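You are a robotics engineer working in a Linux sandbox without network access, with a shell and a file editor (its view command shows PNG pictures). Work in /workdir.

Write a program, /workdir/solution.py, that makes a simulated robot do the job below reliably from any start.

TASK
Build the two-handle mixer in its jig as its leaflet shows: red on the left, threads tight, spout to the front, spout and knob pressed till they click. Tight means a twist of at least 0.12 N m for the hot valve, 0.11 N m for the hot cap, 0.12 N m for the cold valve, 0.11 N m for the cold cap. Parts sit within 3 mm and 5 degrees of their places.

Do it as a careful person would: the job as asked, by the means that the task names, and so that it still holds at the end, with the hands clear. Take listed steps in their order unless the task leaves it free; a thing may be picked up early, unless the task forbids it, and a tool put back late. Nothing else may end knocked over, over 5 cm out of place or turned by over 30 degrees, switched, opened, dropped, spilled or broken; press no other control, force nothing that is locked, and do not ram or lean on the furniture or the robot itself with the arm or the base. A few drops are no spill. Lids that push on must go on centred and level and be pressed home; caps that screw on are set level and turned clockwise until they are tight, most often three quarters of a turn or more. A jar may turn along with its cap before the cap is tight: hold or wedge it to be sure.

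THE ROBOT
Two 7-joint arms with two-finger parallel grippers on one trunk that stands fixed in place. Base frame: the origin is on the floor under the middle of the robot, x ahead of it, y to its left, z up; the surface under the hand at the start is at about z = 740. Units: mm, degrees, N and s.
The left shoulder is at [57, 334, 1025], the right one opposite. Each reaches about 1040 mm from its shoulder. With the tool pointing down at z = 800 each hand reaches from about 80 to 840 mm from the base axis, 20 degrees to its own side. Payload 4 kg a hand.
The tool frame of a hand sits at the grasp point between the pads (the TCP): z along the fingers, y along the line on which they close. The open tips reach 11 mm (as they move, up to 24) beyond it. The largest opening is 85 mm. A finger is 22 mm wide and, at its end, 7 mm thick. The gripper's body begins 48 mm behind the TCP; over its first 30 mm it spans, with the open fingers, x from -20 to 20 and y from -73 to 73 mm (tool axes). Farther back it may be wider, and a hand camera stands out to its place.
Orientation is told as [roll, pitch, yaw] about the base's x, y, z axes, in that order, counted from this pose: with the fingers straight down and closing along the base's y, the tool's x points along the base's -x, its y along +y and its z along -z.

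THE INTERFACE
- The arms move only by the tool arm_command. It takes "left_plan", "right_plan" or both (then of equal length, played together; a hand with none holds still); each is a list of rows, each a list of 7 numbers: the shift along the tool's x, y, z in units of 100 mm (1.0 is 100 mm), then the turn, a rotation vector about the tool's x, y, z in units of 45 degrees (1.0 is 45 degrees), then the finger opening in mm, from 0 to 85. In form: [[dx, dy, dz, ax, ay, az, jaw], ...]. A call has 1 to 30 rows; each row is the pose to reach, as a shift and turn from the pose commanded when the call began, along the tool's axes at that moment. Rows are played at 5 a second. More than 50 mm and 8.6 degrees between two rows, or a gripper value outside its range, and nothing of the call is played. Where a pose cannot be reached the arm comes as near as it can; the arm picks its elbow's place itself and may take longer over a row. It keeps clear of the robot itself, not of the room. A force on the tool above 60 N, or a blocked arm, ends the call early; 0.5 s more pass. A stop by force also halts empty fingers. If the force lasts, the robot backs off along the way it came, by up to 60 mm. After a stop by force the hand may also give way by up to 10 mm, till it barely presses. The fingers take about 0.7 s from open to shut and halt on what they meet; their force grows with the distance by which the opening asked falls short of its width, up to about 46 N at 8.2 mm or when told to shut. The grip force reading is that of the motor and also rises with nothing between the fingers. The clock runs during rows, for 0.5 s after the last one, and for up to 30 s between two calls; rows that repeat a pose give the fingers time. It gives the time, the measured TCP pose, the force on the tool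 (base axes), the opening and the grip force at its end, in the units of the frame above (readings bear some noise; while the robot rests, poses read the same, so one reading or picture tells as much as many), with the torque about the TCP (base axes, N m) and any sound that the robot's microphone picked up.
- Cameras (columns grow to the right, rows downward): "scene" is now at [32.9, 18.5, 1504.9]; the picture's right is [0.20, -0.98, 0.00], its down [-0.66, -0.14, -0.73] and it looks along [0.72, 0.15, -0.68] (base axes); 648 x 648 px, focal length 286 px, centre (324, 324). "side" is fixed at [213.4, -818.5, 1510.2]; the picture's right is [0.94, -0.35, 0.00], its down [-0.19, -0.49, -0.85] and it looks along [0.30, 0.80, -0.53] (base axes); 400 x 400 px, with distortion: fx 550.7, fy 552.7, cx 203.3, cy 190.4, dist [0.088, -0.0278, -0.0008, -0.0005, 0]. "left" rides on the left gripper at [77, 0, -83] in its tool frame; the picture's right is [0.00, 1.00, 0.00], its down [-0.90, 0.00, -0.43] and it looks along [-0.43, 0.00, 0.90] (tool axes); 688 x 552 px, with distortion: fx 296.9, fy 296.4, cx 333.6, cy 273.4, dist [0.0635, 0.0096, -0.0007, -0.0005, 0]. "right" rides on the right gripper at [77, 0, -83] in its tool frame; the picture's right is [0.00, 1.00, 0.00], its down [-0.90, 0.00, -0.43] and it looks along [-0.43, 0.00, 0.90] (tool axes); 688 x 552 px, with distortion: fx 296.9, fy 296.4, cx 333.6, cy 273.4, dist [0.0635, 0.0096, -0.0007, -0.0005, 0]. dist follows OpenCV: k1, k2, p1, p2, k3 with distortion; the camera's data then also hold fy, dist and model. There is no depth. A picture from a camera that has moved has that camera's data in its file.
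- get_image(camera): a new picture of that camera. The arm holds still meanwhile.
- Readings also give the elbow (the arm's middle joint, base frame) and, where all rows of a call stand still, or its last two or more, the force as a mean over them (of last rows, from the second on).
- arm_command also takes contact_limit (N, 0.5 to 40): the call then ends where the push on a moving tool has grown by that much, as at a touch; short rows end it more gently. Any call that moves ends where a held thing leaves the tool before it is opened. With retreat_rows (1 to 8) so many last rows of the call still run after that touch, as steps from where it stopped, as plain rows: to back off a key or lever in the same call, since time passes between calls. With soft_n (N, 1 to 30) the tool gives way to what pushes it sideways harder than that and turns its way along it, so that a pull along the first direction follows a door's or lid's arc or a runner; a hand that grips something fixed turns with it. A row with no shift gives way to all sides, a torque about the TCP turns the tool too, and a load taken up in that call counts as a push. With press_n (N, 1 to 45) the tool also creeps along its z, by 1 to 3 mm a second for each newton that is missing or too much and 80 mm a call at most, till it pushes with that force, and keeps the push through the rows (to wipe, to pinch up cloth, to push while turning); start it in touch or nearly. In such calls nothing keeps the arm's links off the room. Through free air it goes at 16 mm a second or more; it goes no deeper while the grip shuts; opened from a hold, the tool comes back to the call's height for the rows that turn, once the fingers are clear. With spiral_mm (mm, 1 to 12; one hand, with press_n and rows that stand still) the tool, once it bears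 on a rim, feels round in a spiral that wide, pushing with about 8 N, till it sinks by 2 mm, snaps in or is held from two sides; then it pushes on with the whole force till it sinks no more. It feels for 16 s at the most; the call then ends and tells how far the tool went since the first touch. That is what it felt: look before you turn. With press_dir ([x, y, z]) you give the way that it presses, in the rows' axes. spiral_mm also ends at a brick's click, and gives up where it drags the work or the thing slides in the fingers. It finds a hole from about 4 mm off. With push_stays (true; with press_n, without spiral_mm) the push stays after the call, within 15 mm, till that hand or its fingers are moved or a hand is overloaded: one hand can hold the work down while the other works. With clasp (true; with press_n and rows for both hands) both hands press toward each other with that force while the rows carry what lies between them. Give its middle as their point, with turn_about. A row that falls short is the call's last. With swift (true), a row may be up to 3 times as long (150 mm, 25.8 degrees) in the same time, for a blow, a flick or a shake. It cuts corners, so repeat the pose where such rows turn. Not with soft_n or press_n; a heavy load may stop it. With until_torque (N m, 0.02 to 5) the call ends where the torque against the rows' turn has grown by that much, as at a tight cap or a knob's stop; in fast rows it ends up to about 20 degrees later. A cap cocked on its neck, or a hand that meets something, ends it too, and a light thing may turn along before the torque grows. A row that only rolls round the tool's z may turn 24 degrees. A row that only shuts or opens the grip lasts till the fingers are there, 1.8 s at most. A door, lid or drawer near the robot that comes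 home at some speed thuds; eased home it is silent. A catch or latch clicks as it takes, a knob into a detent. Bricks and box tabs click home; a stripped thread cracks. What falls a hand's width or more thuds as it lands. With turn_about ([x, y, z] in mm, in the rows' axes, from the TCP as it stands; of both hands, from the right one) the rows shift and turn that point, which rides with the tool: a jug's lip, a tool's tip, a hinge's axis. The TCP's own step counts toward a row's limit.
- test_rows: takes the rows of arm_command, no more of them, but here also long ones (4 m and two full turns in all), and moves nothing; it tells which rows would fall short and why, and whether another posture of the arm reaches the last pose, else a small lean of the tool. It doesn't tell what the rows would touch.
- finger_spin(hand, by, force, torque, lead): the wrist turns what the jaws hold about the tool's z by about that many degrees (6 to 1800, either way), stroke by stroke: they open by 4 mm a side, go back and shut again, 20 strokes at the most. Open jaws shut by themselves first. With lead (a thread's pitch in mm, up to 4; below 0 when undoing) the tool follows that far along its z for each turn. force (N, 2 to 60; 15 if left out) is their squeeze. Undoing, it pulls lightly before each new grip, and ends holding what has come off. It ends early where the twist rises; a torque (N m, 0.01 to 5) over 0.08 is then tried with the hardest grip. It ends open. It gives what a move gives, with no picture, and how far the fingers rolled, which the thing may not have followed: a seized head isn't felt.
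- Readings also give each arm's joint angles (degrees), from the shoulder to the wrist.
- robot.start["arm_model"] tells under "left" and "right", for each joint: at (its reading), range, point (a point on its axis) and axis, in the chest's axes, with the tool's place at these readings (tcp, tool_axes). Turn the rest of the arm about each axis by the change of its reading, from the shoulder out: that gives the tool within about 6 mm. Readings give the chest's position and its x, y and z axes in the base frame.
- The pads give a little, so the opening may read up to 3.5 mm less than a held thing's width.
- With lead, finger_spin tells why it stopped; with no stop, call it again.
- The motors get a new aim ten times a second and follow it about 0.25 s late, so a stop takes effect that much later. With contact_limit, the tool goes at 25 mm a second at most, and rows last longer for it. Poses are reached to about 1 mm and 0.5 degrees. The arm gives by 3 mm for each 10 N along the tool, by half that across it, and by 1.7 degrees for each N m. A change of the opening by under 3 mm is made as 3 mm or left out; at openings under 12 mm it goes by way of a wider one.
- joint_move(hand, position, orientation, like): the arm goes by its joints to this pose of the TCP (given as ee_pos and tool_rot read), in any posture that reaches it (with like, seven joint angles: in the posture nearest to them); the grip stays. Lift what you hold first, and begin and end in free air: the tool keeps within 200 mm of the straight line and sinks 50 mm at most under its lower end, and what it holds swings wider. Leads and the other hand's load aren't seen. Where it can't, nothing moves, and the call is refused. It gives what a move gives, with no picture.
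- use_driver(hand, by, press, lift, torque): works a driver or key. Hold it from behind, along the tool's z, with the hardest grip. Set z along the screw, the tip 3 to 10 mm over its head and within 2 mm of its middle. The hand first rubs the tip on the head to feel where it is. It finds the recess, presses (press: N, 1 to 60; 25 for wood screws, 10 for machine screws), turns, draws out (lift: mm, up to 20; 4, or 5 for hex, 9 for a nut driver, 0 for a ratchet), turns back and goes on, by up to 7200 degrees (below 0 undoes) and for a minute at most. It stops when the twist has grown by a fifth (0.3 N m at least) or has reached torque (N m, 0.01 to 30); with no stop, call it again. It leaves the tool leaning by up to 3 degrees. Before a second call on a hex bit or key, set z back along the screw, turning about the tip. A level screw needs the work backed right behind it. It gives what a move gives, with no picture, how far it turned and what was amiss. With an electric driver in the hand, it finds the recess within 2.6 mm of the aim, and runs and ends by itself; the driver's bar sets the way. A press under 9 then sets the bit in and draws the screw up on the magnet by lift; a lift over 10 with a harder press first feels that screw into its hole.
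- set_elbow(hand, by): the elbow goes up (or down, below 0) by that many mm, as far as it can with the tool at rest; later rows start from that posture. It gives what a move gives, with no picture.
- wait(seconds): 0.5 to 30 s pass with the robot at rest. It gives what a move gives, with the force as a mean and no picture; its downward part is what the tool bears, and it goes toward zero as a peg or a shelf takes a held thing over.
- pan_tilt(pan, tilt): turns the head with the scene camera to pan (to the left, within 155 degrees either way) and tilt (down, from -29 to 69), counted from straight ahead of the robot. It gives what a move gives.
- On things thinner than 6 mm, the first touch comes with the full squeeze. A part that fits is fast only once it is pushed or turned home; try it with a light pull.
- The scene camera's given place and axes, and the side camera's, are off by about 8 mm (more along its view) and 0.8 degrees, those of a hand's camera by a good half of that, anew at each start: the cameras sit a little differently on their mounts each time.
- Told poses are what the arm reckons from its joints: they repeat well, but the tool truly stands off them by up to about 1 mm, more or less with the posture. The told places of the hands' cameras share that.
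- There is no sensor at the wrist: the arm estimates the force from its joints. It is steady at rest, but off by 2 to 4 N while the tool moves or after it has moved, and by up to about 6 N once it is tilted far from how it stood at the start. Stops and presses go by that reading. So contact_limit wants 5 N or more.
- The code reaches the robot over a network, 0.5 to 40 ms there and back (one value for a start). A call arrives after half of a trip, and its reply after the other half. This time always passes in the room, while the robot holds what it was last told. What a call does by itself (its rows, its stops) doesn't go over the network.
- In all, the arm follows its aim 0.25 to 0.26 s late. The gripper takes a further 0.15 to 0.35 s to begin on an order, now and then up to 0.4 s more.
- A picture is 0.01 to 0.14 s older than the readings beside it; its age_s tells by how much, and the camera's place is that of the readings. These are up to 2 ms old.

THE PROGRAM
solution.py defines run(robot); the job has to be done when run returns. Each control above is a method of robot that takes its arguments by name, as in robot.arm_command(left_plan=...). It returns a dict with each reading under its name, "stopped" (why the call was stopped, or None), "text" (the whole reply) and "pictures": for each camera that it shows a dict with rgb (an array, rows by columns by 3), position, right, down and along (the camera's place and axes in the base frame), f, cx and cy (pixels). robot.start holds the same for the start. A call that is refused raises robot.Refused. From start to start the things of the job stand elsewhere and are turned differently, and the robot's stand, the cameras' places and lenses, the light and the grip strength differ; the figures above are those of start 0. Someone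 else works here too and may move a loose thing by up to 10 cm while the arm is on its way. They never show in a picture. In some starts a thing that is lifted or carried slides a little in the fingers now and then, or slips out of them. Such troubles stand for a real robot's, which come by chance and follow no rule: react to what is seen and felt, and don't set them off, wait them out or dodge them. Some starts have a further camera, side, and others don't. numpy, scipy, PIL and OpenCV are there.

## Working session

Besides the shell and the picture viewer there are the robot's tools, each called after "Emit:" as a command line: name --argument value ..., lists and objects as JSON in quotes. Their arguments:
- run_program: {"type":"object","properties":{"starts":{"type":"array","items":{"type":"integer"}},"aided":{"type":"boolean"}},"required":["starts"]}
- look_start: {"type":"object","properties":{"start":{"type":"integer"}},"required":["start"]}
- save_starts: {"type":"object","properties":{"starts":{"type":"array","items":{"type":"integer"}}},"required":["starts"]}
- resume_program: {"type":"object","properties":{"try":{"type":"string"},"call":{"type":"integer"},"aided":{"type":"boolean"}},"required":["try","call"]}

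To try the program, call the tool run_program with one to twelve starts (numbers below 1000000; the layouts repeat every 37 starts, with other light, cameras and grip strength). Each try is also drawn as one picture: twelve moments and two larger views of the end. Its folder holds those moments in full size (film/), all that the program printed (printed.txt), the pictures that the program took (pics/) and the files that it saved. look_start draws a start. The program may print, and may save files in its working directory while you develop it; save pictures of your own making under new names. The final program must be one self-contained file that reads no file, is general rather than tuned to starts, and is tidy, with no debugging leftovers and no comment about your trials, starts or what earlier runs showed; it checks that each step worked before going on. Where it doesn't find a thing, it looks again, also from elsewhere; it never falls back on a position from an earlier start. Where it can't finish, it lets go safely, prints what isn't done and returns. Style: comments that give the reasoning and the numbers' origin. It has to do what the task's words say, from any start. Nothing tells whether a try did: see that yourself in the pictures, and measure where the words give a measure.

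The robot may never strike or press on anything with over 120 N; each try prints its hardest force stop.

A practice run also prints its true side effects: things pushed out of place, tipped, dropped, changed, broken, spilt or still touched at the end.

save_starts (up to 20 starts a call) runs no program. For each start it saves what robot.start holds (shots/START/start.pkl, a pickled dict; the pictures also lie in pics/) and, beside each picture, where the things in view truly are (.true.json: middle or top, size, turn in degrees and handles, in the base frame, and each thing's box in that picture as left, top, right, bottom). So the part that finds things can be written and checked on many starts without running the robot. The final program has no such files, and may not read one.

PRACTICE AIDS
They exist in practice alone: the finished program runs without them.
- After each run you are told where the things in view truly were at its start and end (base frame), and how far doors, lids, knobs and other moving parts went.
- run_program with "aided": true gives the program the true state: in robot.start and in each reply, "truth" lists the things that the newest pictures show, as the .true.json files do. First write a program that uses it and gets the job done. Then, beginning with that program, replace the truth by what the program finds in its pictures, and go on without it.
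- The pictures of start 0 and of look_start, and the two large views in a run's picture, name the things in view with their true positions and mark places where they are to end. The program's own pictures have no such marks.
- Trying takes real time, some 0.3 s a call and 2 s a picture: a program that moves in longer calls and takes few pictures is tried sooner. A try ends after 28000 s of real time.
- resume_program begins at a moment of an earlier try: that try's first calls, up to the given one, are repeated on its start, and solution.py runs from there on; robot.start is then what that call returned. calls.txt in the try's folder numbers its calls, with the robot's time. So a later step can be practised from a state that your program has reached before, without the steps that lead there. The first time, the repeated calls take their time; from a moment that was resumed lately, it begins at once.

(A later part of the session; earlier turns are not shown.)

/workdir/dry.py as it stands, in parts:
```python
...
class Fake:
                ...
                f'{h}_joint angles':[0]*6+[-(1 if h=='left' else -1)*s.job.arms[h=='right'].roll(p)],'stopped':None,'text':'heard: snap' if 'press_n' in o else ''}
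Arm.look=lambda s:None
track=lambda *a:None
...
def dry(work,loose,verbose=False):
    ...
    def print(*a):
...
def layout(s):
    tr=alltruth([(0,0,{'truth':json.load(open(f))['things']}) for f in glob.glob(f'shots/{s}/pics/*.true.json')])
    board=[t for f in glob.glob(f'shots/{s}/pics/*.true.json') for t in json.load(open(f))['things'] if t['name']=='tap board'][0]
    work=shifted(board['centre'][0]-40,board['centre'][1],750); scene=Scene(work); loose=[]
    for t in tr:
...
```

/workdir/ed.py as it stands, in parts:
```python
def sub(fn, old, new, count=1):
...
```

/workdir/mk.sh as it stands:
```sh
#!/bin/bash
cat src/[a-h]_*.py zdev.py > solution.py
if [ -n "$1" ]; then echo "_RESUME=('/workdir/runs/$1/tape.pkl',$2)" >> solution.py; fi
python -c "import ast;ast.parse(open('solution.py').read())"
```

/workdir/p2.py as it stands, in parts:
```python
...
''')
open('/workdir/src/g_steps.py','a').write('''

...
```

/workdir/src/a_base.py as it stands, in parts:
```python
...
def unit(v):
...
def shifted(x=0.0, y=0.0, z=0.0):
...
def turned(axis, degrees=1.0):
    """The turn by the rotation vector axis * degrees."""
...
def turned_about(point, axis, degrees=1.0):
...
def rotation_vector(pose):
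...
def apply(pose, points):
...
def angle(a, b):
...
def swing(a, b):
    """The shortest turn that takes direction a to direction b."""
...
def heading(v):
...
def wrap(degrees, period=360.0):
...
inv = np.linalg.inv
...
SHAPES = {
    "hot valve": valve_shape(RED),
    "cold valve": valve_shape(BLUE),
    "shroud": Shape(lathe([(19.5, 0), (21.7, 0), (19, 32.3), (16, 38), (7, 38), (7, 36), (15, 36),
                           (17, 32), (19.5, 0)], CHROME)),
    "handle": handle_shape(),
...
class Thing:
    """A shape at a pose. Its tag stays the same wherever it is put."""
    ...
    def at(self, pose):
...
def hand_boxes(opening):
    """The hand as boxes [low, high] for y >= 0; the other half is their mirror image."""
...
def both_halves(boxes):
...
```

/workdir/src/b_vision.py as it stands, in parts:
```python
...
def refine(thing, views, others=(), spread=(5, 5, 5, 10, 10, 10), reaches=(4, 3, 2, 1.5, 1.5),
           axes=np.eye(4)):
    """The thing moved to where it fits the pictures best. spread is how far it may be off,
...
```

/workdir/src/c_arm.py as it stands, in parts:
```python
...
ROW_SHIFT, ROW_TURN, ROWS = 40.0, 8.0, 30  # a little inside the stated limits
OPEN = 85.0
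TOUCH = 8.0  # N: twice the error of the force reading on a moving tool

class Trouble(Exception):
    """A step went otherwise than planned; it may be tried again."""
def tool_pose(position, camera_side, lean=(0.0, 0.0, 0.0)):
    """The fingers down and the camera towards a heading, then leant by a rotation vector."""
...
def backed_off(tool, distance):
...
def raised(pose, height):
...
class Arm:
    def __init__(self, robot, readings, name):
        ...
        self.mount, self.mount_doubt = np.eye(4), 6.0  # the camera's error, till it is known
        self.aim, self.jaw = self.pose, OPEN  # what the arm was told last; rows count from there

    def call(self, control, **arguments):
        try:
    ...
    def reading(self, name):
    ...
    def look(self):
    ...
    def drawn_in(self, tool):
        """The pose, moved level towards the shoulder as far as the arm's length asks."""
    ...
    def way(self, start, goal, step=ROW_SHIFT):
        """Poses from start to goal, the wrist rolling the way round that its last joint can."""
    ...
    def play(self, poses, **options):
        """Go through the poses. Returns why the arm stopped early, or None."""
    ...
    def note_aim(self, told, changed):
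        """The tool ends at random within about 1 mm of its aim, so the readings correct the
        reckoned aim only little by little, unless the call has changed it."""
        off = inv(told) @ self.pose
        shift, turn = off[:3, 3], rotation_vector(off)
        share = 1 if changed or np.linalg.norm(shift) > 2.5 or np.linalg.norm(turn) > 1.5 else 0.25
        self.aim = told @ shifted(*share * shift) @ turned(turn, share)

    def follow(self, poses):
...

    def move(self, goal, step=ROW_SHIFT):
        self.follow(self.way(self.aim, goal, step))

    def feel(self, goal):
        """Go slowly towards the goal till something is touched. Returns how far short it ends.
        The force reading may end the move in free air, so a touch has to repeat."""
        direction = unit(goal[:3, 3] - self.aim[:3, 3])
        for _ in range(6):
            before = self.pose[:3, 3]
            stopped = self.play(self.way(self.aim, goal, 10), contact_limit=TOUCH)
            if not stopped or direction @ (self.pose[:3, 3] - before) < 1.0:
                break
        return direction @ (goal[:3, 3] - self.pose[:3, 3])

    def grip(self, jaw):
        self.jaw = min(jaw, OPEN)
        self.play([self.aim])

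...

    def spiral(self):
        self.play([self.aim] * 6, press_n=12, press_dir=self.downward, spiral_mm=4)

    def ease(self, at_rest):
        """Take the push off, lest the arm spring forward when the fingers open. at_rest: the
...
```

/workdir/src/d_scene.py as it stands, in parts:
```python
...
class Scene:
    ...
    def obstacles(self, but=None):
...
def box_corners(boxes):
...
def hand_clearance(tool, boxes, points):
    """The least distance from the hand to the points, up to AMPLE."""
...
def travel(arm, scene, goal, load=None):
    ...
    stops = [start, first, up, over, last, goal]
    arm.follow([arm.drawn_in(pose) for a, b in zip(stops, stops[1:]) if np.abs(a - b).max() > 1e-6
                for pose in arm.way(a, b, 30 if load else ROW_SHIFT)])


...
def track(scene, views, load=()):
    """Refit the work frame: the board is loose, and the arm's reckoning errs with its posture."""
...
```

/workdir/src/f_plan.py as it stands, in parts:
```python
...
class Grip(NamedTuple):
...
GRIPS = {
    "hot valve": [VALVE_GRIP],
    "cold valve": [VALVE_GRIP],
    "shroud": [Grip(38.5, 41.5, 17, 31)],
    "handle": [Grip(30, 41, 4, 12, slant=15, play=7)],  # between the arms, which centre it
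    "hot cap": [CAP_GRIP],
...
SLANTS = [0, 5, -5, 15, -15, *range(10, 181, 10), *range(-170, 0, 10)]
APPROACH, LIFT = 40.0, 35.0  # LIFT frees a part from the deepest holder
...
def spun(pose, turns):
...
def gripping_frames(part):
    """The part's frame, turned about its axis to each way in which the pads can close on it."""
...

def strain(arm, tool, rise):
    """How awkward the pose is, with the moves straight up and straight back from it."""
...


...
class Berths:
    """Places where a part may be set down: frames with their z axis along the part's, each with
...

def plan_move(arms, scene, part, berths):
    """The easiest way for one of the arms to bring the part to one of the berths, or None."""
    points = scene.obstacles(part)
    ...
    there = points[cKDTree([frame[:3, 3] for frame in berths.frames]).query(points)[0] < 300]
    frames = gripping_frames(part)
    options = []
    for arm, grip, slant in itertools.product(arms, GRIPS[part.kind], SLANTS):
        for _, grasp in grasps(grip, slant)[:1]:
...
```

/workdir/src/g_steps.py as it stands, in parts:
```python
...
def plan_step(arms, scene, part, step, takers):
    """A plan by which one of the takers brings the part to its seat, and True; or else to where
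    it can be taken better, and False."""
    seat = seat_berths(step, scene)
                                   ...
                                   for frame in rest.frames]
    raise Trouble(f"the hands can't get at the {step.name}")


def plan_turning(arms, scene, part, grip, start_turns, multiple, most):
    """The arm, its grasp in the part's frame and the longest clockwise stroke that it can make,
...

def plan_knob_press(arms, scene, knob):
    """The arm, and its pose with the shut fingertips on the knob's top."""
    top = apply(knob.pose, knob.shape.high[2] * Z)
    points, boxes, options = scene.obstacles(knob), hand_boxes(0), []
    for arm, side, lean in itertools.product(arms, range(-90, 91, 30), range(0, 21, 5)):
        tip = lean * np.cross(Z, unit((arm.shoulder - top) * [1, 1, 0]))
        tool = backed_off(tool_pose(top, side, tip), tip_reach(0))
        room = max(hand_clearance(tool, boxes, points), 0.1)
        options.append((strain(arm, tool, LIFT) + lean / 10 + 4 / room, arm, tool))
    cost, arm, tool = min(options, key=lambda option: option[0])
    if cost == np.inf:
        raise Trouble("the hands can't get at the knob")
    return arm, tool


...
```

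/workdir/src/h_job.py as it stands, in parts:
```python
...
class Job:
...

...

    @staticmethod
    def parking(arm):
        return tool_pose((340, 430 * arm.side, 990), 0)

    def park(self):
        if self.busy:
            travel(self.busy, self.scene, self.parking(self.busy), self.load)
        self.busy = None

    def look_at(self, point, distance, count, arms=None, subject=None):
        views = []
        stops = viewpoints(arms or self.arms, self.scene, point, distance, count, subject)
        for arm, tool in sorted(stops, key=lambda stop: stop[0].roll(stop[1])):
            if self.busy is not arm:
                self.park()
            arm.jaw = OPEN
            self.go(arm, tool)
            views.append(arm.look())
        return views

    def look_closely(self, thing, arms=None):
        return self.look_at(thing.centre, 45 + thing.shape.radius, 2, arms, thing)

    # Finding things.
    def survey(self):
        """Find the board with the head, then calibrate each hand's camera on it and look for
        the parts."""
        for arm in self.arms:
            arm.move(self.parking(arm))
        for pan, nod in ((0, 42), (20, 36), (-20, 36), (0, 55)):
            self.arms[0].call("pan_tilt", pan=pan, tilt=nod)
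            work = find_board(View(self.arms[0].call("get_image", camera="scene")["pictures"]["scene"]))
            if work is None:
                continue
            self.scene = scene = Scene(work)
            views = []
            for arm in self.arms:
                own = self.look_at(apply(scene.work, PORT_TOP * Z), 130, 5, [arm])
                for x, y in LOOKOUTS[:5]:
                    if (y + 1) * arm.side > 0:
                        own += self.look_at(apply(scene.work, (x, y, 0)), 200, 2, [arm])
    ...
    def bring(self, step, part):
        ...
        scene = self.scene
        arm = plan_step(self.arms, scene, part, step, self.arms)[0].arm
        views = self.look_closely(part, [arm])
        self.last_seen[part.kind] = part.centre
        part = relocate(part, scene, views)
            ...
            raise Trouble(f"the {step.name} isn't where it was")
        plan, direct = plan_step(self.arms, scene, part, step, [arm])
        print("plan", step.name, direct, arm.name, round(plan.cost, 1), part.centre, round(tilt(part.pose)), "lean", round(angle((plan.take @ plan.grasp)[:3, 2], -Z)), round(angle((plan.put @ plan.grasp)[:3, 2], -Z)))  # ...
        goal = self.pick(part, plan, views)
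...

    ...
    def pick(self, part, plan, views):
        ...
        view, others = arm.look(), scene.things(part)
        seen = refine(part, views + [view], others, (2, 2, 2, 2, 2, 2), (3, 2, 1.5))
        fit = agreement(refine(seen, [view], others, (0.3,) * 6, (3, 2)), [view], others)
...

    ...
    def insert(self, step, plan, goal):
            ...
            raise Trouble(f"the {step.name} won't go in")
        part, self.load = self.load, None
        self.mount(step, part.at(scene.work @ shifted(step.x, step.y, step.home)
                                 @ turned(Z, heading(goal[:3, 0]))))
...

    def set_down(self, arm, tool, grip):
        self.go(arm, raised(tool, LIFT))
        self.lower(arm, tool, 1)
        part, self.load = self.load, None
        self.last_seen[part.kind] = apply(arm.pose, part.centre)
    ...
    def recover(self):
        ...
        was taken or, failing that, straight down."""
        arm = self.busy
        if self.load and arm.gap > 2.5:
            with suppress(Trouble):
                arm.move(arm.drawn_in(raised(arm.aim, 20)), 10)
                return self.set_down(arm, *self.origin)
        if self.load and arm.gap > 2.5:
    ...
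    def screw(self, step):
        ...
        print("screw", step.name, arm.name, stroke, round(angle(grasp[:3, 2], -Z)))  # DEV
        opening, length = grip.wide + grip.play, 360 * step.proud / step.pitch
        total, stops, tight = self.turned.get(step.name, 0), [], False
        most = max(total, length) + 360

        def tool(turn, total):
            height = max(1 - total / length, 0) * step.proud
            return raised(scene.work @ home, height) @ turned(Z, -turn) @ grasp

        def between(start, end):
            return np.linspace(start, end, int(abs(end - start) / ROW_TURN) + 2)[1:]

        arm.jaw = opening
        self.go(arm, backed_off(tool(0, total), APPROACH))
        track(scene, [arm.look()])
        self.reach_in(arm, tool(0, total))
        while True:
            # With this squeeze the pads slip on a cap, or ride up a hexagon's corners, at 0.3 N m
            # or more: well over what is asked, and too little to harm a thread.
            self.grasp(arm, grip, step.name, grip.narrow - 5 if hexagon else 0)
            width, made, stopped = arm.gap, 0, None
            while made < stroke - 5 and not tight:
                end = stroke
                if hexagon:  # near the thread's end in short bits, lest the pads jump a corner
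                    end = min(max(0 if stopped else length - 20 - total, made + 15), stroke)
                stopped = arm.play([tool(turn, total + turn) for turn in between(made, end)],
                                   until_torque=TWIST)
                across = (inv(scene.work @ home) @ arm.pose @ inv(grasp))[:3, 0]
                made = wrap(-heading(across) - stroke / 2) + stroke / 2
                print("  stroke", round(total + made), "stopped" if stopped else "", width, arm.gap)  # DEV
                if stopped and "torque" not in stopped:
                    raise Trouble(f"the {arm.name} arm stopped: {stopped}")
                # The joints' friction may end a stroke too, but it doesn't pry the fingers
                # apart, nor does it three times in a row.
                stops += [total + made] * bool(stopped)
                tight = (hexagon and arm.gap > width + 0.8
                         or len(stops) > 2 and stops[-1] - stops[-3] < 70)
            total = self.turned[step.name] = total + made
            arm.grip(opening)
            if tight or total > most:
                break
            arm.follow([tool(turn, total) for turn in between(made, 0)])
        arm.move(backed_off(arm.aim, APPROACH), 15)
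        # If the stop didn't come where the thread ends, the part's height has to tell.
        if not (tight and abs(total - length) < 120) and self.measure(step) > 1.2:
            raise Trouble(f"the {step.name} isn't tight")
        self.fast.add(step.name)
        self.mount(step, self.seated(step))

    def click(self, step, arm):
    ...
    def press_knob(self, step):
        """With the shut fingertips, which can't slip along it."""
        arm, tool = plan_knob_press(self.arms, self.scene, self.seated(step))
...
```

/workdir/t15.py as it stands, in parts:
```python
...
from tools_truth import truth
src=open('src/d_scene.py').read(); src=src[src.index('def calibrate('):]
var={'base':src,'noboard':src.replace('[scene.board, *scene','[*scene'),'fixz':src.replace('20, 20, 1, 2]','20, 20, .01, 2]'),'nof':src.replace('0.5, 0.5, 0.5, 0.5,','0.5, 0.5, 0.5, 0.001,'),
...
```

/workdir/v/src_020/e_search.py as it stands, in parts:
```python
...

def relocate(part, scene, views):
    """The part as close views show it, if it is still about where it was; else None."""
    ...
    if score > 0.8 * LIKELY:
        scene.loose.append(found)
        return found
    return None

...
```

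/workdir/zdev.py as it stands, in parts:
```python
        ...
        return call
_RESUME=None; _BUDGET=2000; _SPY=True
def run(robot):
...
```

```bash
cd /workdir && cp -r src v/src_021 && cat ed.py && cat > e1.py <<'E'
from ed import *
# --- arm
sub('src/c_arm.py','''        self.aim, self.jaw = self.pose, OPEN  # what the arm was told last; rows count from there
''','''        self.aim, self.jaw = self.pose, OPEN  # what the arm was told last; rows count from there
        self.at_work = False  # from a grip till the next move away
''')
sub('src/c_arm.py','''        reckoned aim only little by little, unless the call has changed it."""
        off = inv(told) @ self.pose
        shift, turn = off[:3, 3], rotation_vector(off)
        share = 1 if changed or np.linalg.norm(shift) > 2.5 or np.linalg.norm(turn) > 1.5 else 0.25
''','''        reckoned aim only little by little, unless the call has changed it. They don't while
        the fingers are at work: a fixed part draws the tool off an aim that stays as it was."""
        off = inv(told) @ self.pose
        shift, turn = off[:3, 3], rotation_vector(off)
        astray = np.linalg.norm(shift) > 2.5 or np.linalg.norm(turn) > 1.5
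        share = 1 if changed else 0 if self.at_work else 1 if astray else 0.25
''')
sub('src/c_arm.py','''    def move(self, goal, step=ROW_SHIFT):
        self.follow(self.way(self.aim, goal, step))
''','''    def move(self, goal, step=ROW_SHIFT):
        self.at_work = False
        self.follow(self.way(self.aim, goal, step))

    def sweep(self, poses):
        """Go through poses in free air. A hand that leans far draws the elbow down to the table,
        so it goes a few rows at a time and the elbow is raised in between."""
        for leaning, run in itertools.groupby(poses, lambda pose: angle(pose[:3, 2], -Z) > 50):
            for rows in itertools.batched(run, 3 if leaning else ROWS):
                self.follow(rows)
                if self.reading("elbow")[2] < LOWEST_ELBOW:
                    self.call("set_elbow", hand=self.name, by=120)
''')
sub('src/c_arm.py','''        self.jaw = min(jaw, OPEN)
''','''        self.jaw, self.at_work = min(jaw, OPEN), True
''')
sub('src/c_arm.py','''TOUCH = 8.0''','''LOWEST_ELBOW = 1030.0  # three rows may lower it by 150 mm, and it meets the table at 810
TOUCH = 8.0''')
sub('src/c_arm.py','''    def spiral(self):
        self.play([self.aim] * 6, press_n=12, press_dir=self.downward, spiral_mm=4)
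''','''    def spiral(self, width):
        self.play([self.aim] * 6, press_n=12, press_dir=self.downward, spiral_mm=width)
''')
sub('src/d_scene.py','''    arm.follow([arm.drawn_in(pose) for a, b in zip(stops, stops[1:]) if np.abs(a - b).max() > 1e-6
                for pose in arm.way(a, b, 30 if load else ROW_SHIFT)])''','''    arm.sweep([arm.drawn_in(pose) for a, b in zip(stops, stops[1:]) if np.abs(a - b).max() > 1e-6
               for pose in arm.way(a, b, 30 if load else ROW_SHIFT)])''')
# --- search
sub('src/e_search.py','''def relocate(part, scene, views):''','''def settled(part):
    """A part that seems to lean by a few degrees, the error of its fit, stands flat: leaning on
    the board's edge or on a peg, it would lean by 12 or more."""
    axis = part.pose[:3, 2] * np.sign(part.pose[2, 2])
    if part.kind in ("rod", "spout") or angle(axis, Z) > 7:
        return part
    return part.at(turned_about(part.centre, rotation_vector(swing(axis, Z))) @ part.pose)


def relocate(part, scene, views):''')
sub('src/e_search.py','''        scene.loose.append(found)
        return found
''','''        scene.loose.append(settled(found))
        return scene.loose[-1]
''')
# --- plan
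sub('src/f_plan.py','''def strain(arm, tool, rise):''','''def any_hold(part):
    """A grip and its frames for a part that only has to be fetched out of an awkward place: the
    pads close on it level, from any side, as if it were a drum standing there."""
    usual = GRIPS[part.kind][0]
    middle, cloud = apply(part.pose, (usual.low + usual.high) / 2 * Z), part.cloud
    radii = np.linalg.norm((cloud - middle)[:, :2], axis=1)
    heights = cloud[radii < 36, 2]
    grip = Grip(7, round(2 * radii[radii < 36].max()), 3, round(min(np.ptp(heights) - 3, 14)), 65)
    return [grip], spun(shifted(*middle[:2], heights.min()), range(0, 360, 15))


def strain(arm, tool, rise):''')
sub('src/f_plan.py','''def plan_move(arms, scene, part, berths):
    """The easiest way for one of the arms to bring the part to one of the berths, or None."""''','''def plan_move(arms, scene, part, berths, hold=None):
    """The easiest way for one of the arms to bring the part to one of the berths, or None.
    hold: other grips and frames than its usual ones."""''')
sub('src/f_plan.py','''    frames = gripping_frames(part)
    options = []
    for arm, grip, slant in itertools.product(arms, GRIPS[part.kind], SLANTS):''','''    grips, frames = hold or (GRIPS[part.kind], gripping_frames(part))
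    options = []
    for arm, grip, slant in itertools.product(arms, grips, SLANTS):''')
# --- steps
sub('src/g_steps.py','''    it can be taken better, and False."""''','''    it can be taken better, and False. The plan is None if they can't get at the part."""''')
sub('src/g_steps.py','''    raise Trouble(f"the hands can't get at the {step.name}")


def plan_turning''','''    nearby = Berths(spun(shifted(*free_spots(scene, part)[0]), range(0, 360, 30)), 0, LIFT)
    return plan_move(takers, scene, part, nearby, any_hold(part)), False


def plan_turning''')
between('src/g_steps.py','def plan_knob_press','    cost, arm, tool = min','''def plan_knob_press(arms, scene, knob):
    """The arm, and its pose with one corner of the shut fingertips on the middle of the knob's
    top. Pressed on its rim, the knob cocks and jams on the rod."""
    top = apply(knob.pose, knob.shape.high[2] * Z)
    points, boxes, options = scene.obstacles(knob), hand_boxes(0), []
    corners = box_corners(both_halves(boxes[:1]))
    for arm, side, lean in itertools.product(arms, range(45, 360, 90), (12, 16, 20, 25)):
        back = unit((arm.shoulder - top) * [1, 1, 0])
        tool = tool_pose(top, heading(back) + side, lean * np.cross(Z, back))
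        tool = tool @ shifted(*-corners[apply(tool, corners)[:, 2].argmin()])
        room = max(hand_clearance(tool, boxes, points), 0.1)
        options.append((strain(arm, tool, LIFT) + lean / 10 + 4 / room, arm, tool))
''')
# --- job
J='src/h_job.py'
sub(J,'''        arm = plan_step(self.arms, scene, part, step, self.arms)[0].arm
        views = self.look_closely(part, [arm])
''','''        plan, _ = plan_step(self.arms, scene, part, step, self.arms)
        views = self.look_closely(part, plan and [plan.arm])
''')
sub(J,'''        plan, direct = plan_step(self.arms, scene, part, step, [arm])
''','''        arm = self.busy
        plan, direct = plan_step(self.arms, scene, part, step, [arm])
        if not plan:
            raise Trouble(f"the hands can't get at the {step.name}")
''')
sub(J,'''        seen = refine(part, views + [view], others, (2, 2, 2, 2, 2, 2), (3, 2, 1.5))''','''        seen = settled(refine(part, views + [view], others, (2, 2, 2, 2, 2, 2), (3, 2, 1.5)))''')
between(J,'''    @staticmethod
    def lower(''','''        part, self.load = self.load, None
        self.mount(step, part.at(scene.work''','''    @staticmethod
    def lower(arm, tool, near=3.5, round_by=4):
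        """Feel down to this pose or a little beyond, and round the rim if that is in the way.
        Returns whether the tool ends near the pose."""
        at_rest = arm.push
        short = arm.feel(raised(tool, -2)) - 2
        print("  lower", round(short, 1))  # DEV
        if short > near:
            arm.spiral(round_by)
            arm.ease(at_rest)
            short = arm.feel(raised(arm.aim, tool[2, 3] - 2 - arm.aim[2, 3])) - 2
            print("  spiral", round(short, 1), arm.pose[:3, 3] - tool[:3, 3])  # DEV
        arm.ease(at_rest)
        return short <= near

    def insert(self, step, plan, goal):
        """Lower the held part onto its seat, let go, and look that it is there."""
        scene, arm = self.scene, plan.arm
        goal, as_taken = inv(scene.work) @ goal, self.load.pose
        depth = step.entry - goal[2, 3]
        near = np.clip(depth - 13, 3.5, 16)  # a part that is 13 mm on slides the rest by itself
        for again in (False, True):
            self.go(arm, raised(scene.work @ goal, depth + HOVER) @ inv(self.load.pose))
            view = arm.look()
            track(scene, [view], [self.sight_load(arm, view)])
            seat = scene.work @ goal
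            # The knob is aimed at the leaning rod's tip. If it misses, it drags the rod along;
            # circled round the guide's axis, more widely than the rod can lean, it finds the tip.
            if step.kind == "knob" and not again and not _NOMINAL:
                tip = apply(scene.work @ scene.mounted["rod"].pose, SHAPES["rod"].high[2] * Z)
                seat = shifted(*(tip - seat[:3, 3])[:2]) @ seat
            tool = seat @ inv(self.load.pose)
            arm.move(raised(tool, depth + 6))
            # The picture may err about a slide in the fingers, so the hand has to get as low as
            # it would without one.
            slid = max((tool @ as_taken)[2, 3] - seat[2, 3], 0)
            if self.lower(arm, raised(tool, -slid), near, 7 if step.kind == "knob" else 4):
                break
            arm.move(raised(arm.aim, tool[2, 3] + depth + HOVER - arm.aim[2, 3]), 12)
        else:
            raise Trouble(f"the {step.name} won't go in")
''')
sub(J,'''        self.lower(arm, tool, 1)
''','''        self.lower(arm, tool, 7)
''')
between(J,'''        opening, length = grip.wide''','''        # If the stop didn't come where''','''        opening, length = grip.wide + grip.play, 360 * step.proud / step.pitch
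        total, stops = self.turned.get(step.name, 0), []
        most = max(total, length) + 360

        def tool(turn, total):
            height = max(1 - total / length, 0) * step.proud
            return raised(scene.work @ home, height) @ turned(Z, -turn) @ grasp

        def between(start, end):
            return np.linspace(start, end, int(abs(end - start) / ROW_TURN) + 2)[1:]

        def twist(start, end, **options):
            """Returns how far into the stroke the hand got, and whether the torque stopped it."""
            stopped = arm.play([tool(turn, total + turn) for turn in between(start, end)], **options)
            if stopped and "torque" not in stopped:
                raise Trouble(f"the {arm.name} arm stopped: {stopped}")
            across = (inv(scene.work @ home) @ arm.pose @ inv(grasp))[:3, 0]
            print("  stroke", round(total + wrap(-heading(across) - stroke / 2) + stroke / 2), "stopped" if stopped else "", arm.gap)  # DEV
            return wrap(-heading(across) - stroke / 2) + stroke / 2, bool(stopped)

        def valve_stroke():
            """A tight valve's corners pry the fingers apart, which takes 0.22 N m or more: a
            squeeze of 20 N on 11 mm. Near the thread's end the hand goes in short bits, lest the
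            pads jump a corner."""
            self.grasp(arm, grip, step.name, grip.narrow - 5)
            width, made = arm.gap, 0
            if total < length - 30:
                made, _ = twist(0, min(length - 20 - total, stroke), until_torque=TWIST)
            while made < stroke - 3 and arm.gap < width + 1:
                width = min(width, arm.gap)
                made, _ = twist(made, min(made + 10, stroke))
            return made, arm.gap >= width + 1

        def cap_stroke():
            """The joints' friction may end a turn too, but not three times in a row."""
            self.grasp(arm, grip, step.name)
            made = 0
            while made < stroke - 5:
                made, stopped = twist(made, stroke, until_torque=TWIST)
                stops.extend([total + made] * stopped)
                if len(stops) > 2 and stops[-1] - stops[-3] < 70:
                    return made, True
            return made, False

        def next_stroke(made):
            arm.grip(opening)
            arm.follow([tool(turn, total) for turn in between(made, 0)])

        arm.jaw = opening
        self.go(arm, backed_off(tool(0, total), APPROACH))
        track(scene, [arm.look()])
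        self.reach_in(arm, tool(0, total))
        while True:
            made, tight = valve_stroke() if hexagon else cap_stroke()
            total = self.turned[step.name] = total + made
            if tight or total > most:
                break
            next_stroke(made)
        if tight and not hexagon:
            # A stopped hand swings back a little and may undo the cap or the valve under it, so
            # the last turn runs its course. The pads slip at about 0.3 N m: well over what is
            # asked, and too little to harm a thread.
            next_stroke(made)
            self.grasp(arm, grip, step.name)
            twist(0, 30)
        arm.grip(opening)
        arm.move(backed_off(arm.aim, APPROACH), 15)
''')
sub(J,'''        """With the shut fingertips, which can't slip along it."""''','''        """With the shut fingertips: pads that grip it would slip along it."""''')
sub(J,'''        self.measure(step)
        self.stand_up_rod(step)

    def stand_up_rod''','''        self.measure(step)
        if step.name in self.fast:
            self.stand_up_rod(step)

    def stand_up_rod''')
E
python e1.py && sed -n 1,20p src/a_base.py
```

```text
def sub(fn, old, new, count=1):
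    fn='/workdir/src/'+fn if '/' not in fn else fn
    s=open(fn).read()
    assert old in s, (fn, old[:70])
    open(fn,'w').write(s.replace(old,new) if count==0 else s.replace(old,new,count))
def between(fn, a, b, new):
    fn='/workdir/src/'+fn if '/' not in fn else fn
    s=open(fn).read()
    i=s.index(a); j=s.index(b,i+1) if b else len(s)
    open(fn,'w').write(s[:i]+new+s[j:])
import itertools
from contextlib import suppress
from functools import cache, cached_property
from typing import NamedTuple

import cv2
import numpy as np
from scipy import ndimage
from scipy.optimize import least_squares
from scipy.spatial import cKDTree

# ------------------------------------------------------------------------------------------
# Geometry. Millimetres and degrees; a pose is a 4 x 4 matrix.
# ------------------------------------------------------------------------------------------
X, Y, Z = np.eye(3)


def unit(v):
    return v / (np.linalg.norm(v, axis=-1, keepdims=True) + 1e-12)
```

```bash
cd /workdir && cat > e2.py <<'E'
from ed import *
between('h_job.py','''            width, made = arm.gap, 0
''','''            return made, arm.gap >= width + 1''','''            width, made, stopped, free_run = arm.gap, 0, False, length - 20 - total
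            while made < stroke - 3 and arm.gap < width + 1:
                width = min(width, arm.gap)
                if made < free_run - 10 and not stopped:
                    made, stopped = twist(made, min(free_run, stroke), until_torque=TWIST)
                else:
                    made, stopped = twist(made, min(made + 10, stroke))
''')
sub('./zdev.py','_RESUME=None;','_NOMINAL=True; _RESUME=None;')
sub('./dry.py',"""if t['name']=='tap board'][0]
    work=shifted(board['centre'][0]-40,""","""if t['name']=='tap body'][0]
    work=shifted(board['centre'][0]-7,""")
sub('./dry.py',"Arm.look=","_NOMINAL=False\nArm.look=")
E
python e2.py; cat > t37.py <<'E'
exec(open('dry.py').read().split("if __name__")[0])
work,loose=layout(32)
R=Fake(); job=Job(R); sc=job.scene=Scene(work)
sc.loose=[t for t in loose if t.kind in('ring','spout')]
for st in STEPS[:9]: sc.mounted[st.name]=Thing(st.kind,shifted(st.x,st.y,st.home))
for a in job.arms: a.aim=job.parking(a)
for xy in ((783,13),(745,0),(850,-30),(880,-280),(900,60),(665,0),(700,95)):
  for yaw in (0,50,90):
    k=Thing('knob',shifted(*xy,757.5)@turned(Z,yaw)@ON_SIDE@shifted(z=-10)); sc.loose.append(k); t0=time.time()
    p,d=plan_step(job.arms,sc,k,STEPS[9],job.arms)
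    print(xy,yaw,d,p and (p.arm.name,round(p.cost,1),p.grip.narrow,round(angle((p.take@p.grasp)[:3,2],-Z))),round(time.time()-t0))
    sc.loose.pop()
E
(python dry.py 25,9 > v/d1.txt 2>&1 &) ; python t37.py; sleep 100; cat v/d1.txt
```

```text
(783, 13) 0 False None 2
(783, 13) 50 False None 2
(783, 13) 90 False None 2
(745, 0) 0 False None 2
(745, 0) 50 False None 3
(745, 0) 90 False None 3
(850, -30) 0 False ('right', 4.5, 7, 30) 2
(850, -30) 50 False ('right', 8.4, 15, 30) 5
(850, -30) 90 False ('right', 4.5, 7, 30) 2
(880, -280) 0 False ('right', 7.5, 15, 20) 4
(880, -280) 50 False ('right', 8.5, 15, 40) 4
(880, -280) 90 False ('right', 4.2, 7, 30) 1
(900, 60) 0 False ('left', 9.5, 15, 40) 4
(900, 60) 50 False ('right', 10.2, 15, 50) 5
(900, 60) 90 False ('right', 6.3, 7, 40) 1
(665, 0) 0 False ('right', 7.9, 15, 10) 6
(665, 0) 50 False ('left', 6.1, 7, 20) 4
(665, 0) 90 False ('right', 6.6, 7, 20) 4
(700, 95) 0 False ('left', 6.4, 7, 20) 3
(700, 95) 50 False ('left', 7.3, 7, 20) 3
(700, 95) 90 False ('left', 7.8, 7, 20) 4
25 12 done, 502 calls 3395 rows 77s | stand up left 4.0 2.5 lean 14 | stand up left 6.1 2.5 lean 8
/workdir/src/c_arm.py:130: UserWarning: Gimbal lock detected. Setting third angle to zero since it is not possible to uniquely determine all angles.
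  reply = self.call("arm_command", **{f"{self.name}_plan": rows}, **options)
9 12 done, 458 calls 3365 rows 65s | stand up left 3.9 2.5 lean 12 | stand up right 5.6 2.5 lean 7
```

```bash
cd /workdir && ./mk.sh && df -h . | tail -1 && du -sh runs
```

```text
/dev/vda        252G  4.7G   77G   6% /
3.0G	runs
```

Emit:
run_program --starts '[3,5,6,9,14,20,25,32,13]' --aided true

```text
start 3: the program ran to its end; ended at 1101 s after 594 calls; force stops 0; side effects: none; picture: runs/022_start3/film.png
truly, at the start (base frame, mm): bell shroud middle [519.0, 283.0, 766.0], turned 97.0 degrees; cross handle middle [663.0, 174.0, 760.0], turned 1.0 degrees; bell shroud middle [585.0, -165.0, 769.0], turned -90.0 degrees; cross handle middle [691.0, -77.0, 760.0], turned -175.0 degrees; spout ring middle [754.0, 341.0, 758.0], turned -1.0 degrees; waste rod middle [780.0, -100.0, 797.0], turned -90.0 degrees; hot valve middle [544.0, 65.0, 761.0], turned -43.0 degrees; hot cap middle [615.0, 370.0, 757.0], turned 77.0 degrees; cold valve middle [585.0, -90.0, 784.0], turned -90.0 degrees; cold cap middle [585.0, -240.0, 757.0], turned -90.0 degrees; swan spout middle [790.0, 237.0, 834.0], turned -179.0 degrees; rod knob middle [680.0, -210.0, 760.0], turned -90.0 degrees; tap body middle [657.0, 50.0, 793.0], turned -90.0 degrees; tap board middle [690.0, 50.0, 763.0], turned -90.0 degrees; microfibre cloth middle [759.0, -432.0, 760.0], its own corners [[732.0, -333.0, 743.0], [739.0, -472.0, 742.0], [727.0, -526.0, 767.0], [850.0, -321.0, 742.0]], 31% lying open
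truly, at the end (base frame, mm): bell shroud middle [650.0, 102.0, 825.0], turned 89.0 degrees; cross handle middle [651.0, 102.0, 856.0], turned -94.0 degrees; bell shroud middle [649.0, 0.0, 825.0], turned -156.0 degrees; cross handle middle [650.0, 0.0, 856.0], turned 173.0 degrees; spout ring middle [754.0, 341.0, 758.0], turned -1.0 degrees; waste rod middle [683.0, 52.0, 837.0], turned -82.0 degrees; hot valve middle [650.0, 102.0, 842.0], turned 120.0 degrees; hot cap middle [650.0, 102.0, 874.0], turned -87.0 degrees; cold valve middle [650.0, 0.0, 842.0], turned -140.0 degrees; cold cap middle [650.0, 0.0, 874.0], turned 177.0 degrees; swan spout middle [789.0, 237.0, 834.0], turned -179.0 degrees; rod knob middle [682.0, 54.0, 887.0], turned 174.0 degrees
Not done: knob, ring, spout. | cpu 87s 314MB

start 5: the program ran to its end; ended at 1125 s after 627 calls; force stops 0; side effects: none; picture: runs/022_start5/film.png
truly, at the start (base frame, mm): bell shroud middle [601.0, 293.0, 769.0], turned 123.0 degrees; cross handle middle [725.0, 210.0, 760.0], turned -90.0 degrees; bell shroud middle [635.0, -165.0, 769.0], turned -90.0 degrees; cross handle middle [725.0, -110.0, 760.0], turned -90.0 degrees; spout ring middle [733.0, 389.0, 758.0], turned -96.0 degrees; waste rod middle [830.0, -100.0, 797.0], turned -90.0 degrees; hot valve middle [582.0, 17.0, 761.0], turned -163.0 degrees; hot cap middle [571.0, 355.0, 753.0], turned -160.0 degrees; cold valve middle [635.0, -90.0, 784.0], turned -90.0 degrees; cold cap middle [635.0, -240.0, 757.0], turned -90.0 degrees; swan spout middle [840.0, 237.0, 834.0], turned -179.0 degrees; rod knob middle [747.0, -186.0, 757.0], turned 47.0 degrees; tap body middle [707.0, 50.0, 793.0], turned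 -90.0 degrees
truly, at the end (base frame, mm): bell shroud middle [700.0, 101.0, 825.0], turned -5.0 degrees; cross handle middle [700.0, 102.0, 856.0], turned -178.0 degrees; bell shroud middle [700.0, -1.0, 825.0], turned -136.0 degrees; cross handle middle [700.0, 0.0, 856.0], turned -97.0 degrees; spout ring middle [733.0, 389.0, 758.0], turned -96.0 degrees; waste rod middle [734.0, 51.0, 836.0], turned -58.0 degrees; hot valve middle [700.0, 102.0, 842.0], turned 120.0 degrees; hot cap middle [700.0, 102.0, 874.0], turned -94.0 degrees; cold valve middle [700.0, 0.0, 842.0], turned -170.0 degrees; cold cap middle [700.0, 0.0, 874.0], turned 172.0 degrees; swan spout middle [839.0, 237.0, 834.0], turned -179.0 degrees; rod knob middle [734.0, 51.0, 887.0], turned -70.0 degrees
Not done: knob, ring, spout. | cpu 90s 315MB

start 6: the program ran to its end; ended at 388 s after 162 calls; force stops 0; side effects: none; picture: runs/022_start6/film.png
truly, at the start (base frame, mm): bell shroud middle [503.0, 180.0, 769.0], turned -13.0 degrees; cross handle middle [615.0, 135.0, 760.0], turned -1.0 degrees; bell shroud middle [535.0, -265.0, 769.0], turned -90.0 degrees; cross handle middle [608.0, -250.0, 760.0], turned -12.0 degrees; spout ring middle [664.0, 239.0, 758.0], turned -120.0 degrees; waste rod middle [730.0, -200.0, 797.0], turned -90.0 degrees; hot valve middle [522.0, -84.0, 761.0], turned 86.0 degrees; hot cap middle [576.0, 299.0, 753.0], turned 118.0 degrees; cold valve middle [535.0, -190.0, 784.0], turned -90.0 degrees; cold cap middle [535.0, -340.0, 757.0], turned -90.0 degrees; swan spout middle [740.0, 137.0, 834.0], turned -179.0 degrees; rod knob middle [630.0, -310.0, 760.0], turned -90.0 degrees; tap body middle [607.0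, -50.0, 793.0], turned -90.0 degrees; microfibre cloth middle [709.0, -532.0, 760.0], its own corners [[682.0, -433.0, 743.0], [689.0, -572.0, 742.0], [677.0, -626.0, 767.0], [801.0, -421.0, 742.0]], 31% lying open; tap board middle [640.0, -50.0, 763.0], turned -90.0 degrees
truly, at the end (base frame, mm): bell shroud middle [503.0, 180.0, 769.0], turned -13.0 degrees; cross handle middle [615.0, 135.0, 760.0], turned -1.0 degrees; bell shroud middle [535.0, -265.0, 769.0], turned -90.0 degrees; cross handle middle [608.0, -250.0, 760.0], turned -12.0 degrees; spout ring middle [664.0, 239.0, 758.0], turned -120.0 degrees; waste rod middle [730.0, -200.0, 797.0], turned -90.0 degrees; hot valve middle [600.0, 1.0, 842.0], turned -158.0 degrees; hot cap middle [576.0, 299.0, 753.0], turned 117.0 degrees; cold valve middle [535.0, -190.0, 784.0], turned -90.0 degrees; cold cap middle [535.0, -340.0, 757.0], turned -90.0 degrees; swan spout middle [740.0, 137.0, 834.0], turned -179.0 degrees; rod knob middle [630.0, -310.0, 760.0], turned -90.0 degrees; microfibre cloth middle [709.0, -532.0, 760.0], its own corners [[682.0, -433.0, 743.0], [689.0, -572.0, 742.0], [677.0, -626.0, 767.0], [801.0, -421.0, 742.0]], 31% lying open
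Not done: cold valve, hot shroud, cold shroud, hot handle, cold handle, hot cap, cold cap, rod, knob, ring, spout. | cpu 52s 309MB

start 9: the program ran to its end; ended at 1188 s after 606 calls; force stops 0; side effects: none; picture: runs/022_start9/film.png
truly, at the start (base frame, mm): bell shroud middle [591.0, 264.0, 769.0], turned 47.0 degrees; cross handle middle [675.0, 160.0, 760.0], turned -90.0 degrees; bell shroud middle [585.0, -215.0, 769.0], turned -90.0 degrees; cross handle middle [675.0, -160.0, 760.0], turned -90.0 degrees; spout ring middle [699.0, 335.0, 758.0], turned -25.0 degrees; waste rod middle [780.0, -150.0, 797.0], turned -90.0 degrees; hot valve middle [588.0, 2.0, 761.0], turned 95.0 degrees; hot cap middle [520.0, 334.0, 752.0], turned 90.0 degrees; cold valve middle [585.0, -140.0, 784.0], turned -90.0 degrees; cold cap middle [585.0, -290.0, 757.0], turned -90.0 degrees; swan spout middle [790.0, 187.0, 834.0], turned -179.0 degrees; rod knob middle [672.0, -253.0, 757.0], turned -87.0 degrees; tap body middle [657.0, 0.0, 793.0], turned -90.0 degrees
truly, at the end (base frame, mm): bell shroud middle [650.0, 51.0, 825.0], turned -89.0 degrees; cross handle middle [651.0, 51.0, 856.0], turned 177.0 degrees; bell shroud middle [651.0, -51.0, 825.0], turned 107.0 degrees; cross handle middle [650.0, -51.0, 856.0], turned 87.0 degrees; spout ring middle [650.0, 0.0, 814.0], turned -157.0 degrees; waste rod middle [685.0, 0.0, 836.0], turned -56.0 degrees; hot valve middle [650.0, 51.0, 842.0], turned 143.0 degrees; hot cap middle [650.0, 51.0, 874.0], turned 112.0 degrees; cold valve middle [650.0, -51.0, 842.0], turned 150.0 degrees; cold cap middle [650.0, -51.0, 874.0], turned 118.0 degrees; swan spout middle [608.0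, 0.0, 893.0], turned -91.0 degrees; rod knob middle [685.0, 0.0, 886.0], turned -156.0 degrees
The mixer is built. | cpu 132s 333MB

start 14: the program ran to its end; ended at 1127 s after 595 calls; force stops 0; side effects: none; picture: runs/022_start14/film.png
truly, at the start (base frame, mm): bell shroud middle [597.0, 233.0, 769.0], turned -48.0 degrees; cross handle middle [709.0, 175.0, 760.0], turned -172.0 degrees; bell shroud middle [635.0, -215.0, 769.0], turned -90.0 degrees; cross handle middle [725.0, -160.0, 760.0], turned -90.0 degrees; spout ring middle [755.0, 326.0, 758.0], turned 56.0 degrees; waste rod middle [830.0, -150.0, 797.0], turned -90.0 degrees; hot valve middle [595.0, -1.0, 761.0], turned -117.0 degrees; hot cap middle [558.0, 293.0, 747.0], turned 130.0 degrees; cold valve middle [635.0, -140.0, 784.0], turned -90.0 degrees; cold cap middle [635.0, -290.0, 757.0], turned -90.0 degrees; swan spout middle [840.0, 187.0, 834.0], turned -179.0 degrees; rod knob middle [720.0, -273.0, 757.0], turned -88.0 degrees; tap body middle [707.0, 0.0, 793.0], turned -90.0 degrees; tap board middle [740.0, 0.0, 763.0], turned -90.0 degrees
truly, at the end (base frame, mm): bell shroud middle [700.0, 51.0, 825.0], turned -166.0 degrees; cross handle middle [700.0, 51.0, 856.0], turned -179.0 degrees; bell shroud middle [700.0, -51.0, 825.0], turned -137.0 degrees; cross handle middle [699.0, -51.0, 856.0], turned -89.0 degrees; spout ring middle [700.0, 0.0, 814.0], turned -64.0 degrees; waste rod middle [734.0, 0.0, 836.0], turned -54.0 degrees; hot valve middle [700.0, 51.0, 842.0], turned 140.0 degrees; hot cap middle [700.0, 51.0, 874.0], turned 92.0 degrees; cold valve middle [700.0, -51.0, 842.0], turned -169.0 degrees; cold cap middle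 [700.0, -51.0, 874.0], turned -179.0 degrees; swan spout middle [657.0, 0.0, 893.0], turned -90.0 degrees; rod knob middle [734.0, 0.0, 886.0], turned 179.0 degrees
The mixer is built. | cpu 125s 332MB

start 20: the program ran to its end; ended at 2021 s after 751 calls; force stops 0; side effects: none; picture: runs/022_start20/film.png
truly, at the start (base frame, mm): bell shroud middle [659.0, 267.0, 769.0], turned 54.0 degrees; cross handle middle [716.0, 176.0, 760.0], turned 76.0 degrees; bell shroud middle [635.0, -215.0, 769.0], turned -90.0 degrees; cross handle middle [711.0, -198.0, 760.0], turned 151.0 degrees; spout ring middle [779.0, 327.0, 758.0], turned -65.0 degrees; waste rod middle [830.0, -150.0, 797.0], turned -90.0 degrees; hot valve middle [623.0, 88.0, 761.0], turned -65.0 degrees; hot cap middle [541.0, 259.0, 747.0], turned 151.0 degrees; cold valve middle [635.0, -140.0, 784.0], turned -90.0 degrees; cold cap middle [635.0, -290.0, 757.0], turned -90.0 degrees; swan spout middle [840.0, 186.0, 834.0], turned -180.0 degrees; rod knob middle [730.0, -260.0, 760.0], turned -90.0 degrees; tap body middle [707.0, 0.0, 793.0], turned -90.0 degrees; tap board middle [740.0, 0.0, 763.0], turned -90.0 degrees
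truly, at the end (base frame, mm): bell shroud middle [700.0, 52.0, 825.0], turned -79.0 degrees; cross handle middle [700.0, 51.0, 856.0], turned 87.0 degrees; bell shroud middle [700.0, -51.0, 825.0], turned -135.0 degrees; cross handle middle [700.0, -51.0, 856.0], turned 91.0 degrees; spout ring middle [700.0, 0.0, 814.0], turned -160.0 degrees; waste rod middle [735.0, -1.0, 837.0], turned -54.0 degrees; hot valve middle [701.0, 51.0, 842.0], turned 95.0 degrees; hot cap middle [701.0, 51.0, 874.0], turned 11.0 degrees; cold valve middle [700.0, -51.0, 842.0], turned -151.0 degrees; cold cap middle [700.0, -51.0, 874.0], turned 163.0 degrees; swan spout middle [955.0, 190.0, 754.0], turned -71.0 degrees; rod knob middle [737.0, -2.0, 886.0], turned -163.0 degrees; microfibre cloth middle [809.0, -483.0, 760.0], its own corners [[782.0, -383.0, 743.0], [789.0, -523.0, 742.0], [777.0, -576.0, 767.0], [900.0, -371.0, 742.0]], 31% lying open; tap body middle [707.0, 0.0, 793.0], turned -90.0 degrees
and", **{f"{self.name}_plan": rows}, **options)
  File "solution.py", line 704, in call
    reply = getattr(self.robot, control)(**arguments)
  File "solution.py", line 2182, in call
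    if s.now>_BUDGET: raise SystemExit('budget')
                      ^^^^^^^^^^^^^^^^^^^^^^^^^^
SystemExit: budget
 | cpu 669s 525MB

start 25: the program ran to its end; ended at 1124 s after 599 calls; force stops 0; side effects: none; picture: runs/022_start25/film.png
truly, at the start (base frame, mm): bell shroud middle [565.0, 339.0, 765.0], turned 82.0 degrees; cross handle middle [755.0, 290.0, 760.0], turned 141.0 degrees; bell shroud middle [635.0, -115.0, 769.0], turned -90.0 degrees; cross handle middle [731.0, -92.0, 760.0], turned -127.0 degrees; spout ring middle [731.0, 450.0, 755.0], turned 91.0 degrees; waste rod middle [830.0, -50.0, 797.0], turned -90.0 degrees; hot valve middle [594.0, 222.0, 761.0], turned 99.0 degrees; hot cap middle [567.0, 461.0, 747.0], turned -2.0 degrees; cold valve middle [635.0, -40.0, 784.0], turned -90.0 degrees; cold cap middle [635.0, -190.0, 757.0], turned -90.0 degrees; swan spout middle [840.0, 286.0, 834.0], turned -180.0 degrees; rod knob middle [745.0, -175.0, 757.0], turned 139.0 degrees; tap body middle [707.0, 100.0, 793.0], turned -90.0 degrees; tap board middle [740.0, 100.0, 763.0], turned -90.0 degrees
truly, at the end (base frame, mm): bell shroud middle [699.0, 151.0, 825.0], turned -70.0 degrees; cross handle middle [700.0, 151.0, 856.0], turned 92.0 degrees; bell shroud middle [700.0, 49.0, 825.0], turned -117.0 degrees; cross handle middle [700.0, 49.0, 856.0], turned -177.0 degrees; spout ring middle [699.0, 100.0, 814.0], turned 80.0 degrees; waste rod middle [734.0, 99.0, 836.0], turned -46.0 degrees; hot valve middle [700.0, 151.0, 842.0], turned 120.0 degrees; hot cap middle [700.0, 151.0, 874.0], turned -170.0 degrees; cold valve middle [699.0, 49.0, 842.0], turned -140.0 degrees; cold cap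 middle [699.0, 49.0, 874.0], turned 167.0 degrees; swan spout middle [657.0, 101.0, 893.0], turned -91.0 degrees; rod knob middle [734.0, 99.0, 886.0], turned -93.0 degrees
The mixer is built. | cpu 133s 333MB

start 32: the program ran to its end; ended at 1089 s after 600 calls; force stops 0; side effects: none; picture: runs/022_start32/film.png
truly, at the start (base frame, mm): bell shroud middle [626.0, 258.0, 769.0], turned -11.0 degrees; cross handle middle [725.0, 160.0, 760.0], turned -90.0 degrees; bell shroud middle [635.0, -215.0, 769.0], turned -90.0 degrees; cross handle middle [734.0, -196.0, 760.0], turned 73.0 degrees; spout ring middle [714.0, 365.0, 748.0], turned 163.0 degrees; waste rod middle [830.0, -150.0, 797.0], turned -90.0 degrees; hot valve middle [573.0, 165.0, 753.0], turned -165.0 degrees; hot cap middle [558.0, 246.0, 747.0], turned -119.0 degrees; cold valve middle [635.0, -140.0, 784.0], turned -90.0 degrees; cold cap middle [635.0, -290.0, 757.0], turned -90.0 degrees; swan spout middle [840.0, 186.0, 834.0], turned -180.0 degrees; rod knob middle [743.0, -279.0, 757.0], turned -61.0 degrees; tap body middle [707.0, 0.0, 793.0], turned -90.0 degrees; tap board middle [740.0, 0.0, 763.0], turned -90.0 degrees
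truly, at the end (base frame, mm): bell shroud middle [701.0, 50.0, 825.0], turned -144.0 degrees; cross handle middle [701.0, 50.0, 856.0], turned -179.0 degrees; bell shroud middle [701.0, -51.0, 825.0], turned -148.0 degrees; cross handle middle [700.0, -51.0, 856.0], turned 179.0 degrees; spout ring middle [701.0, -1.0, 814.0], turned 23.0 degrees; waste rod middle [734.0, -1.0, 836.0], turned -55.0 degrees; hot valve middle [701.0, 50.0, 842.0], turned 136.0 degrees; hot cap middle [701.0, 50.0, 874.0], turned 179.0 degrees; cold valve middle [700.0, -52.0, 842.0], turned -171.0 degrees; cold cap middle [700.0, -52.0, 874.0], turned -160.0 degrees; swan spout middle [658.0, 0.0, 893.0], turned -90.0 degrees; rod knob middle [734.0, -1.0, 886.0], turned -153.0 degrees
The mixer is built. | cpu 114s 332MB

start 13: the program ran to its end; ended at 1195 s after 640 calls; force stops 0; side effects: none; picture: runs/022_start13/film.png
truly, at the start (base frame, mm): bell shroud middle [568.0, 243.0, 766.0], turned -82.0 degrees; cross handle middle [709.0, 214.0, 760.0], turned 33.0 degrees; bell shroud middle [635.0, -165.0, 769.0], turned -90.0 degrees; cross handle middle [725.0, -110.0, 760.0], turned -90.0 degrees; spout ring middle [780.0, 367.0, 758.0], turned -101.0 degrees; waste rod middle [830.0, -100.0, 797.0], turned -90.0 degrees; hot valve middle [540.0, -32.0, 751.0], turned -52.0 degrees; hot cap middle [669.0, 398.0, 753.0], turned -68.0 degrees; cold valve middle [635.0, -90.0, 784.0], turned -90.0 degrees; cold cap middle [635.0, -240.0, 757.0], turned -90.0 degrees; swan spout middle [840.0, 236.0, 834.0], turned -180.0 degrees; rod knob middle [730.0, -210.0, 760.0], turned -90.0 degrees; tap body middle [707.0, 50.0, 793.0], turned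 -90.0 degrees
truly, at the end (base frame, mm): bell shroud middle [700.0, 100.0, 825.0], turned 170.0 degrees; cross handle middle [700.0, 101.0, 856.0], turned 1.0 degrees; bell shroud middle [700.0, -2.0, 825.0], turned -141.0 degrees; cross handle middle [700.0, -2.0, 856.0], turned -87.0 degrees; spout ring middle [700.0, 50.0, 814.0], turned 177.0 degrees; waste rod middle [733.0, 50.0, 837.0], turned -62.0 degrees; hot valve middle [700.0, 100.0, 842.0], turned -10.0 degrees; hot cap middle [700.0, 100.0, 874.0], turned 148.0 degrees; cold valve middle [700.0, -2.0, 842.0], turned -110.0 degrees; cold cap middle [700.0, -2.0, 874.0], turned 173.0 degrees; swan spout middle [658.0, 50.0, 893.0], turned -90.0 degrees; rod knob middle [731.0, 50.0, 886.0], turned -120.0 degrees
The mixer is built. | cpu 146s 330MB
```

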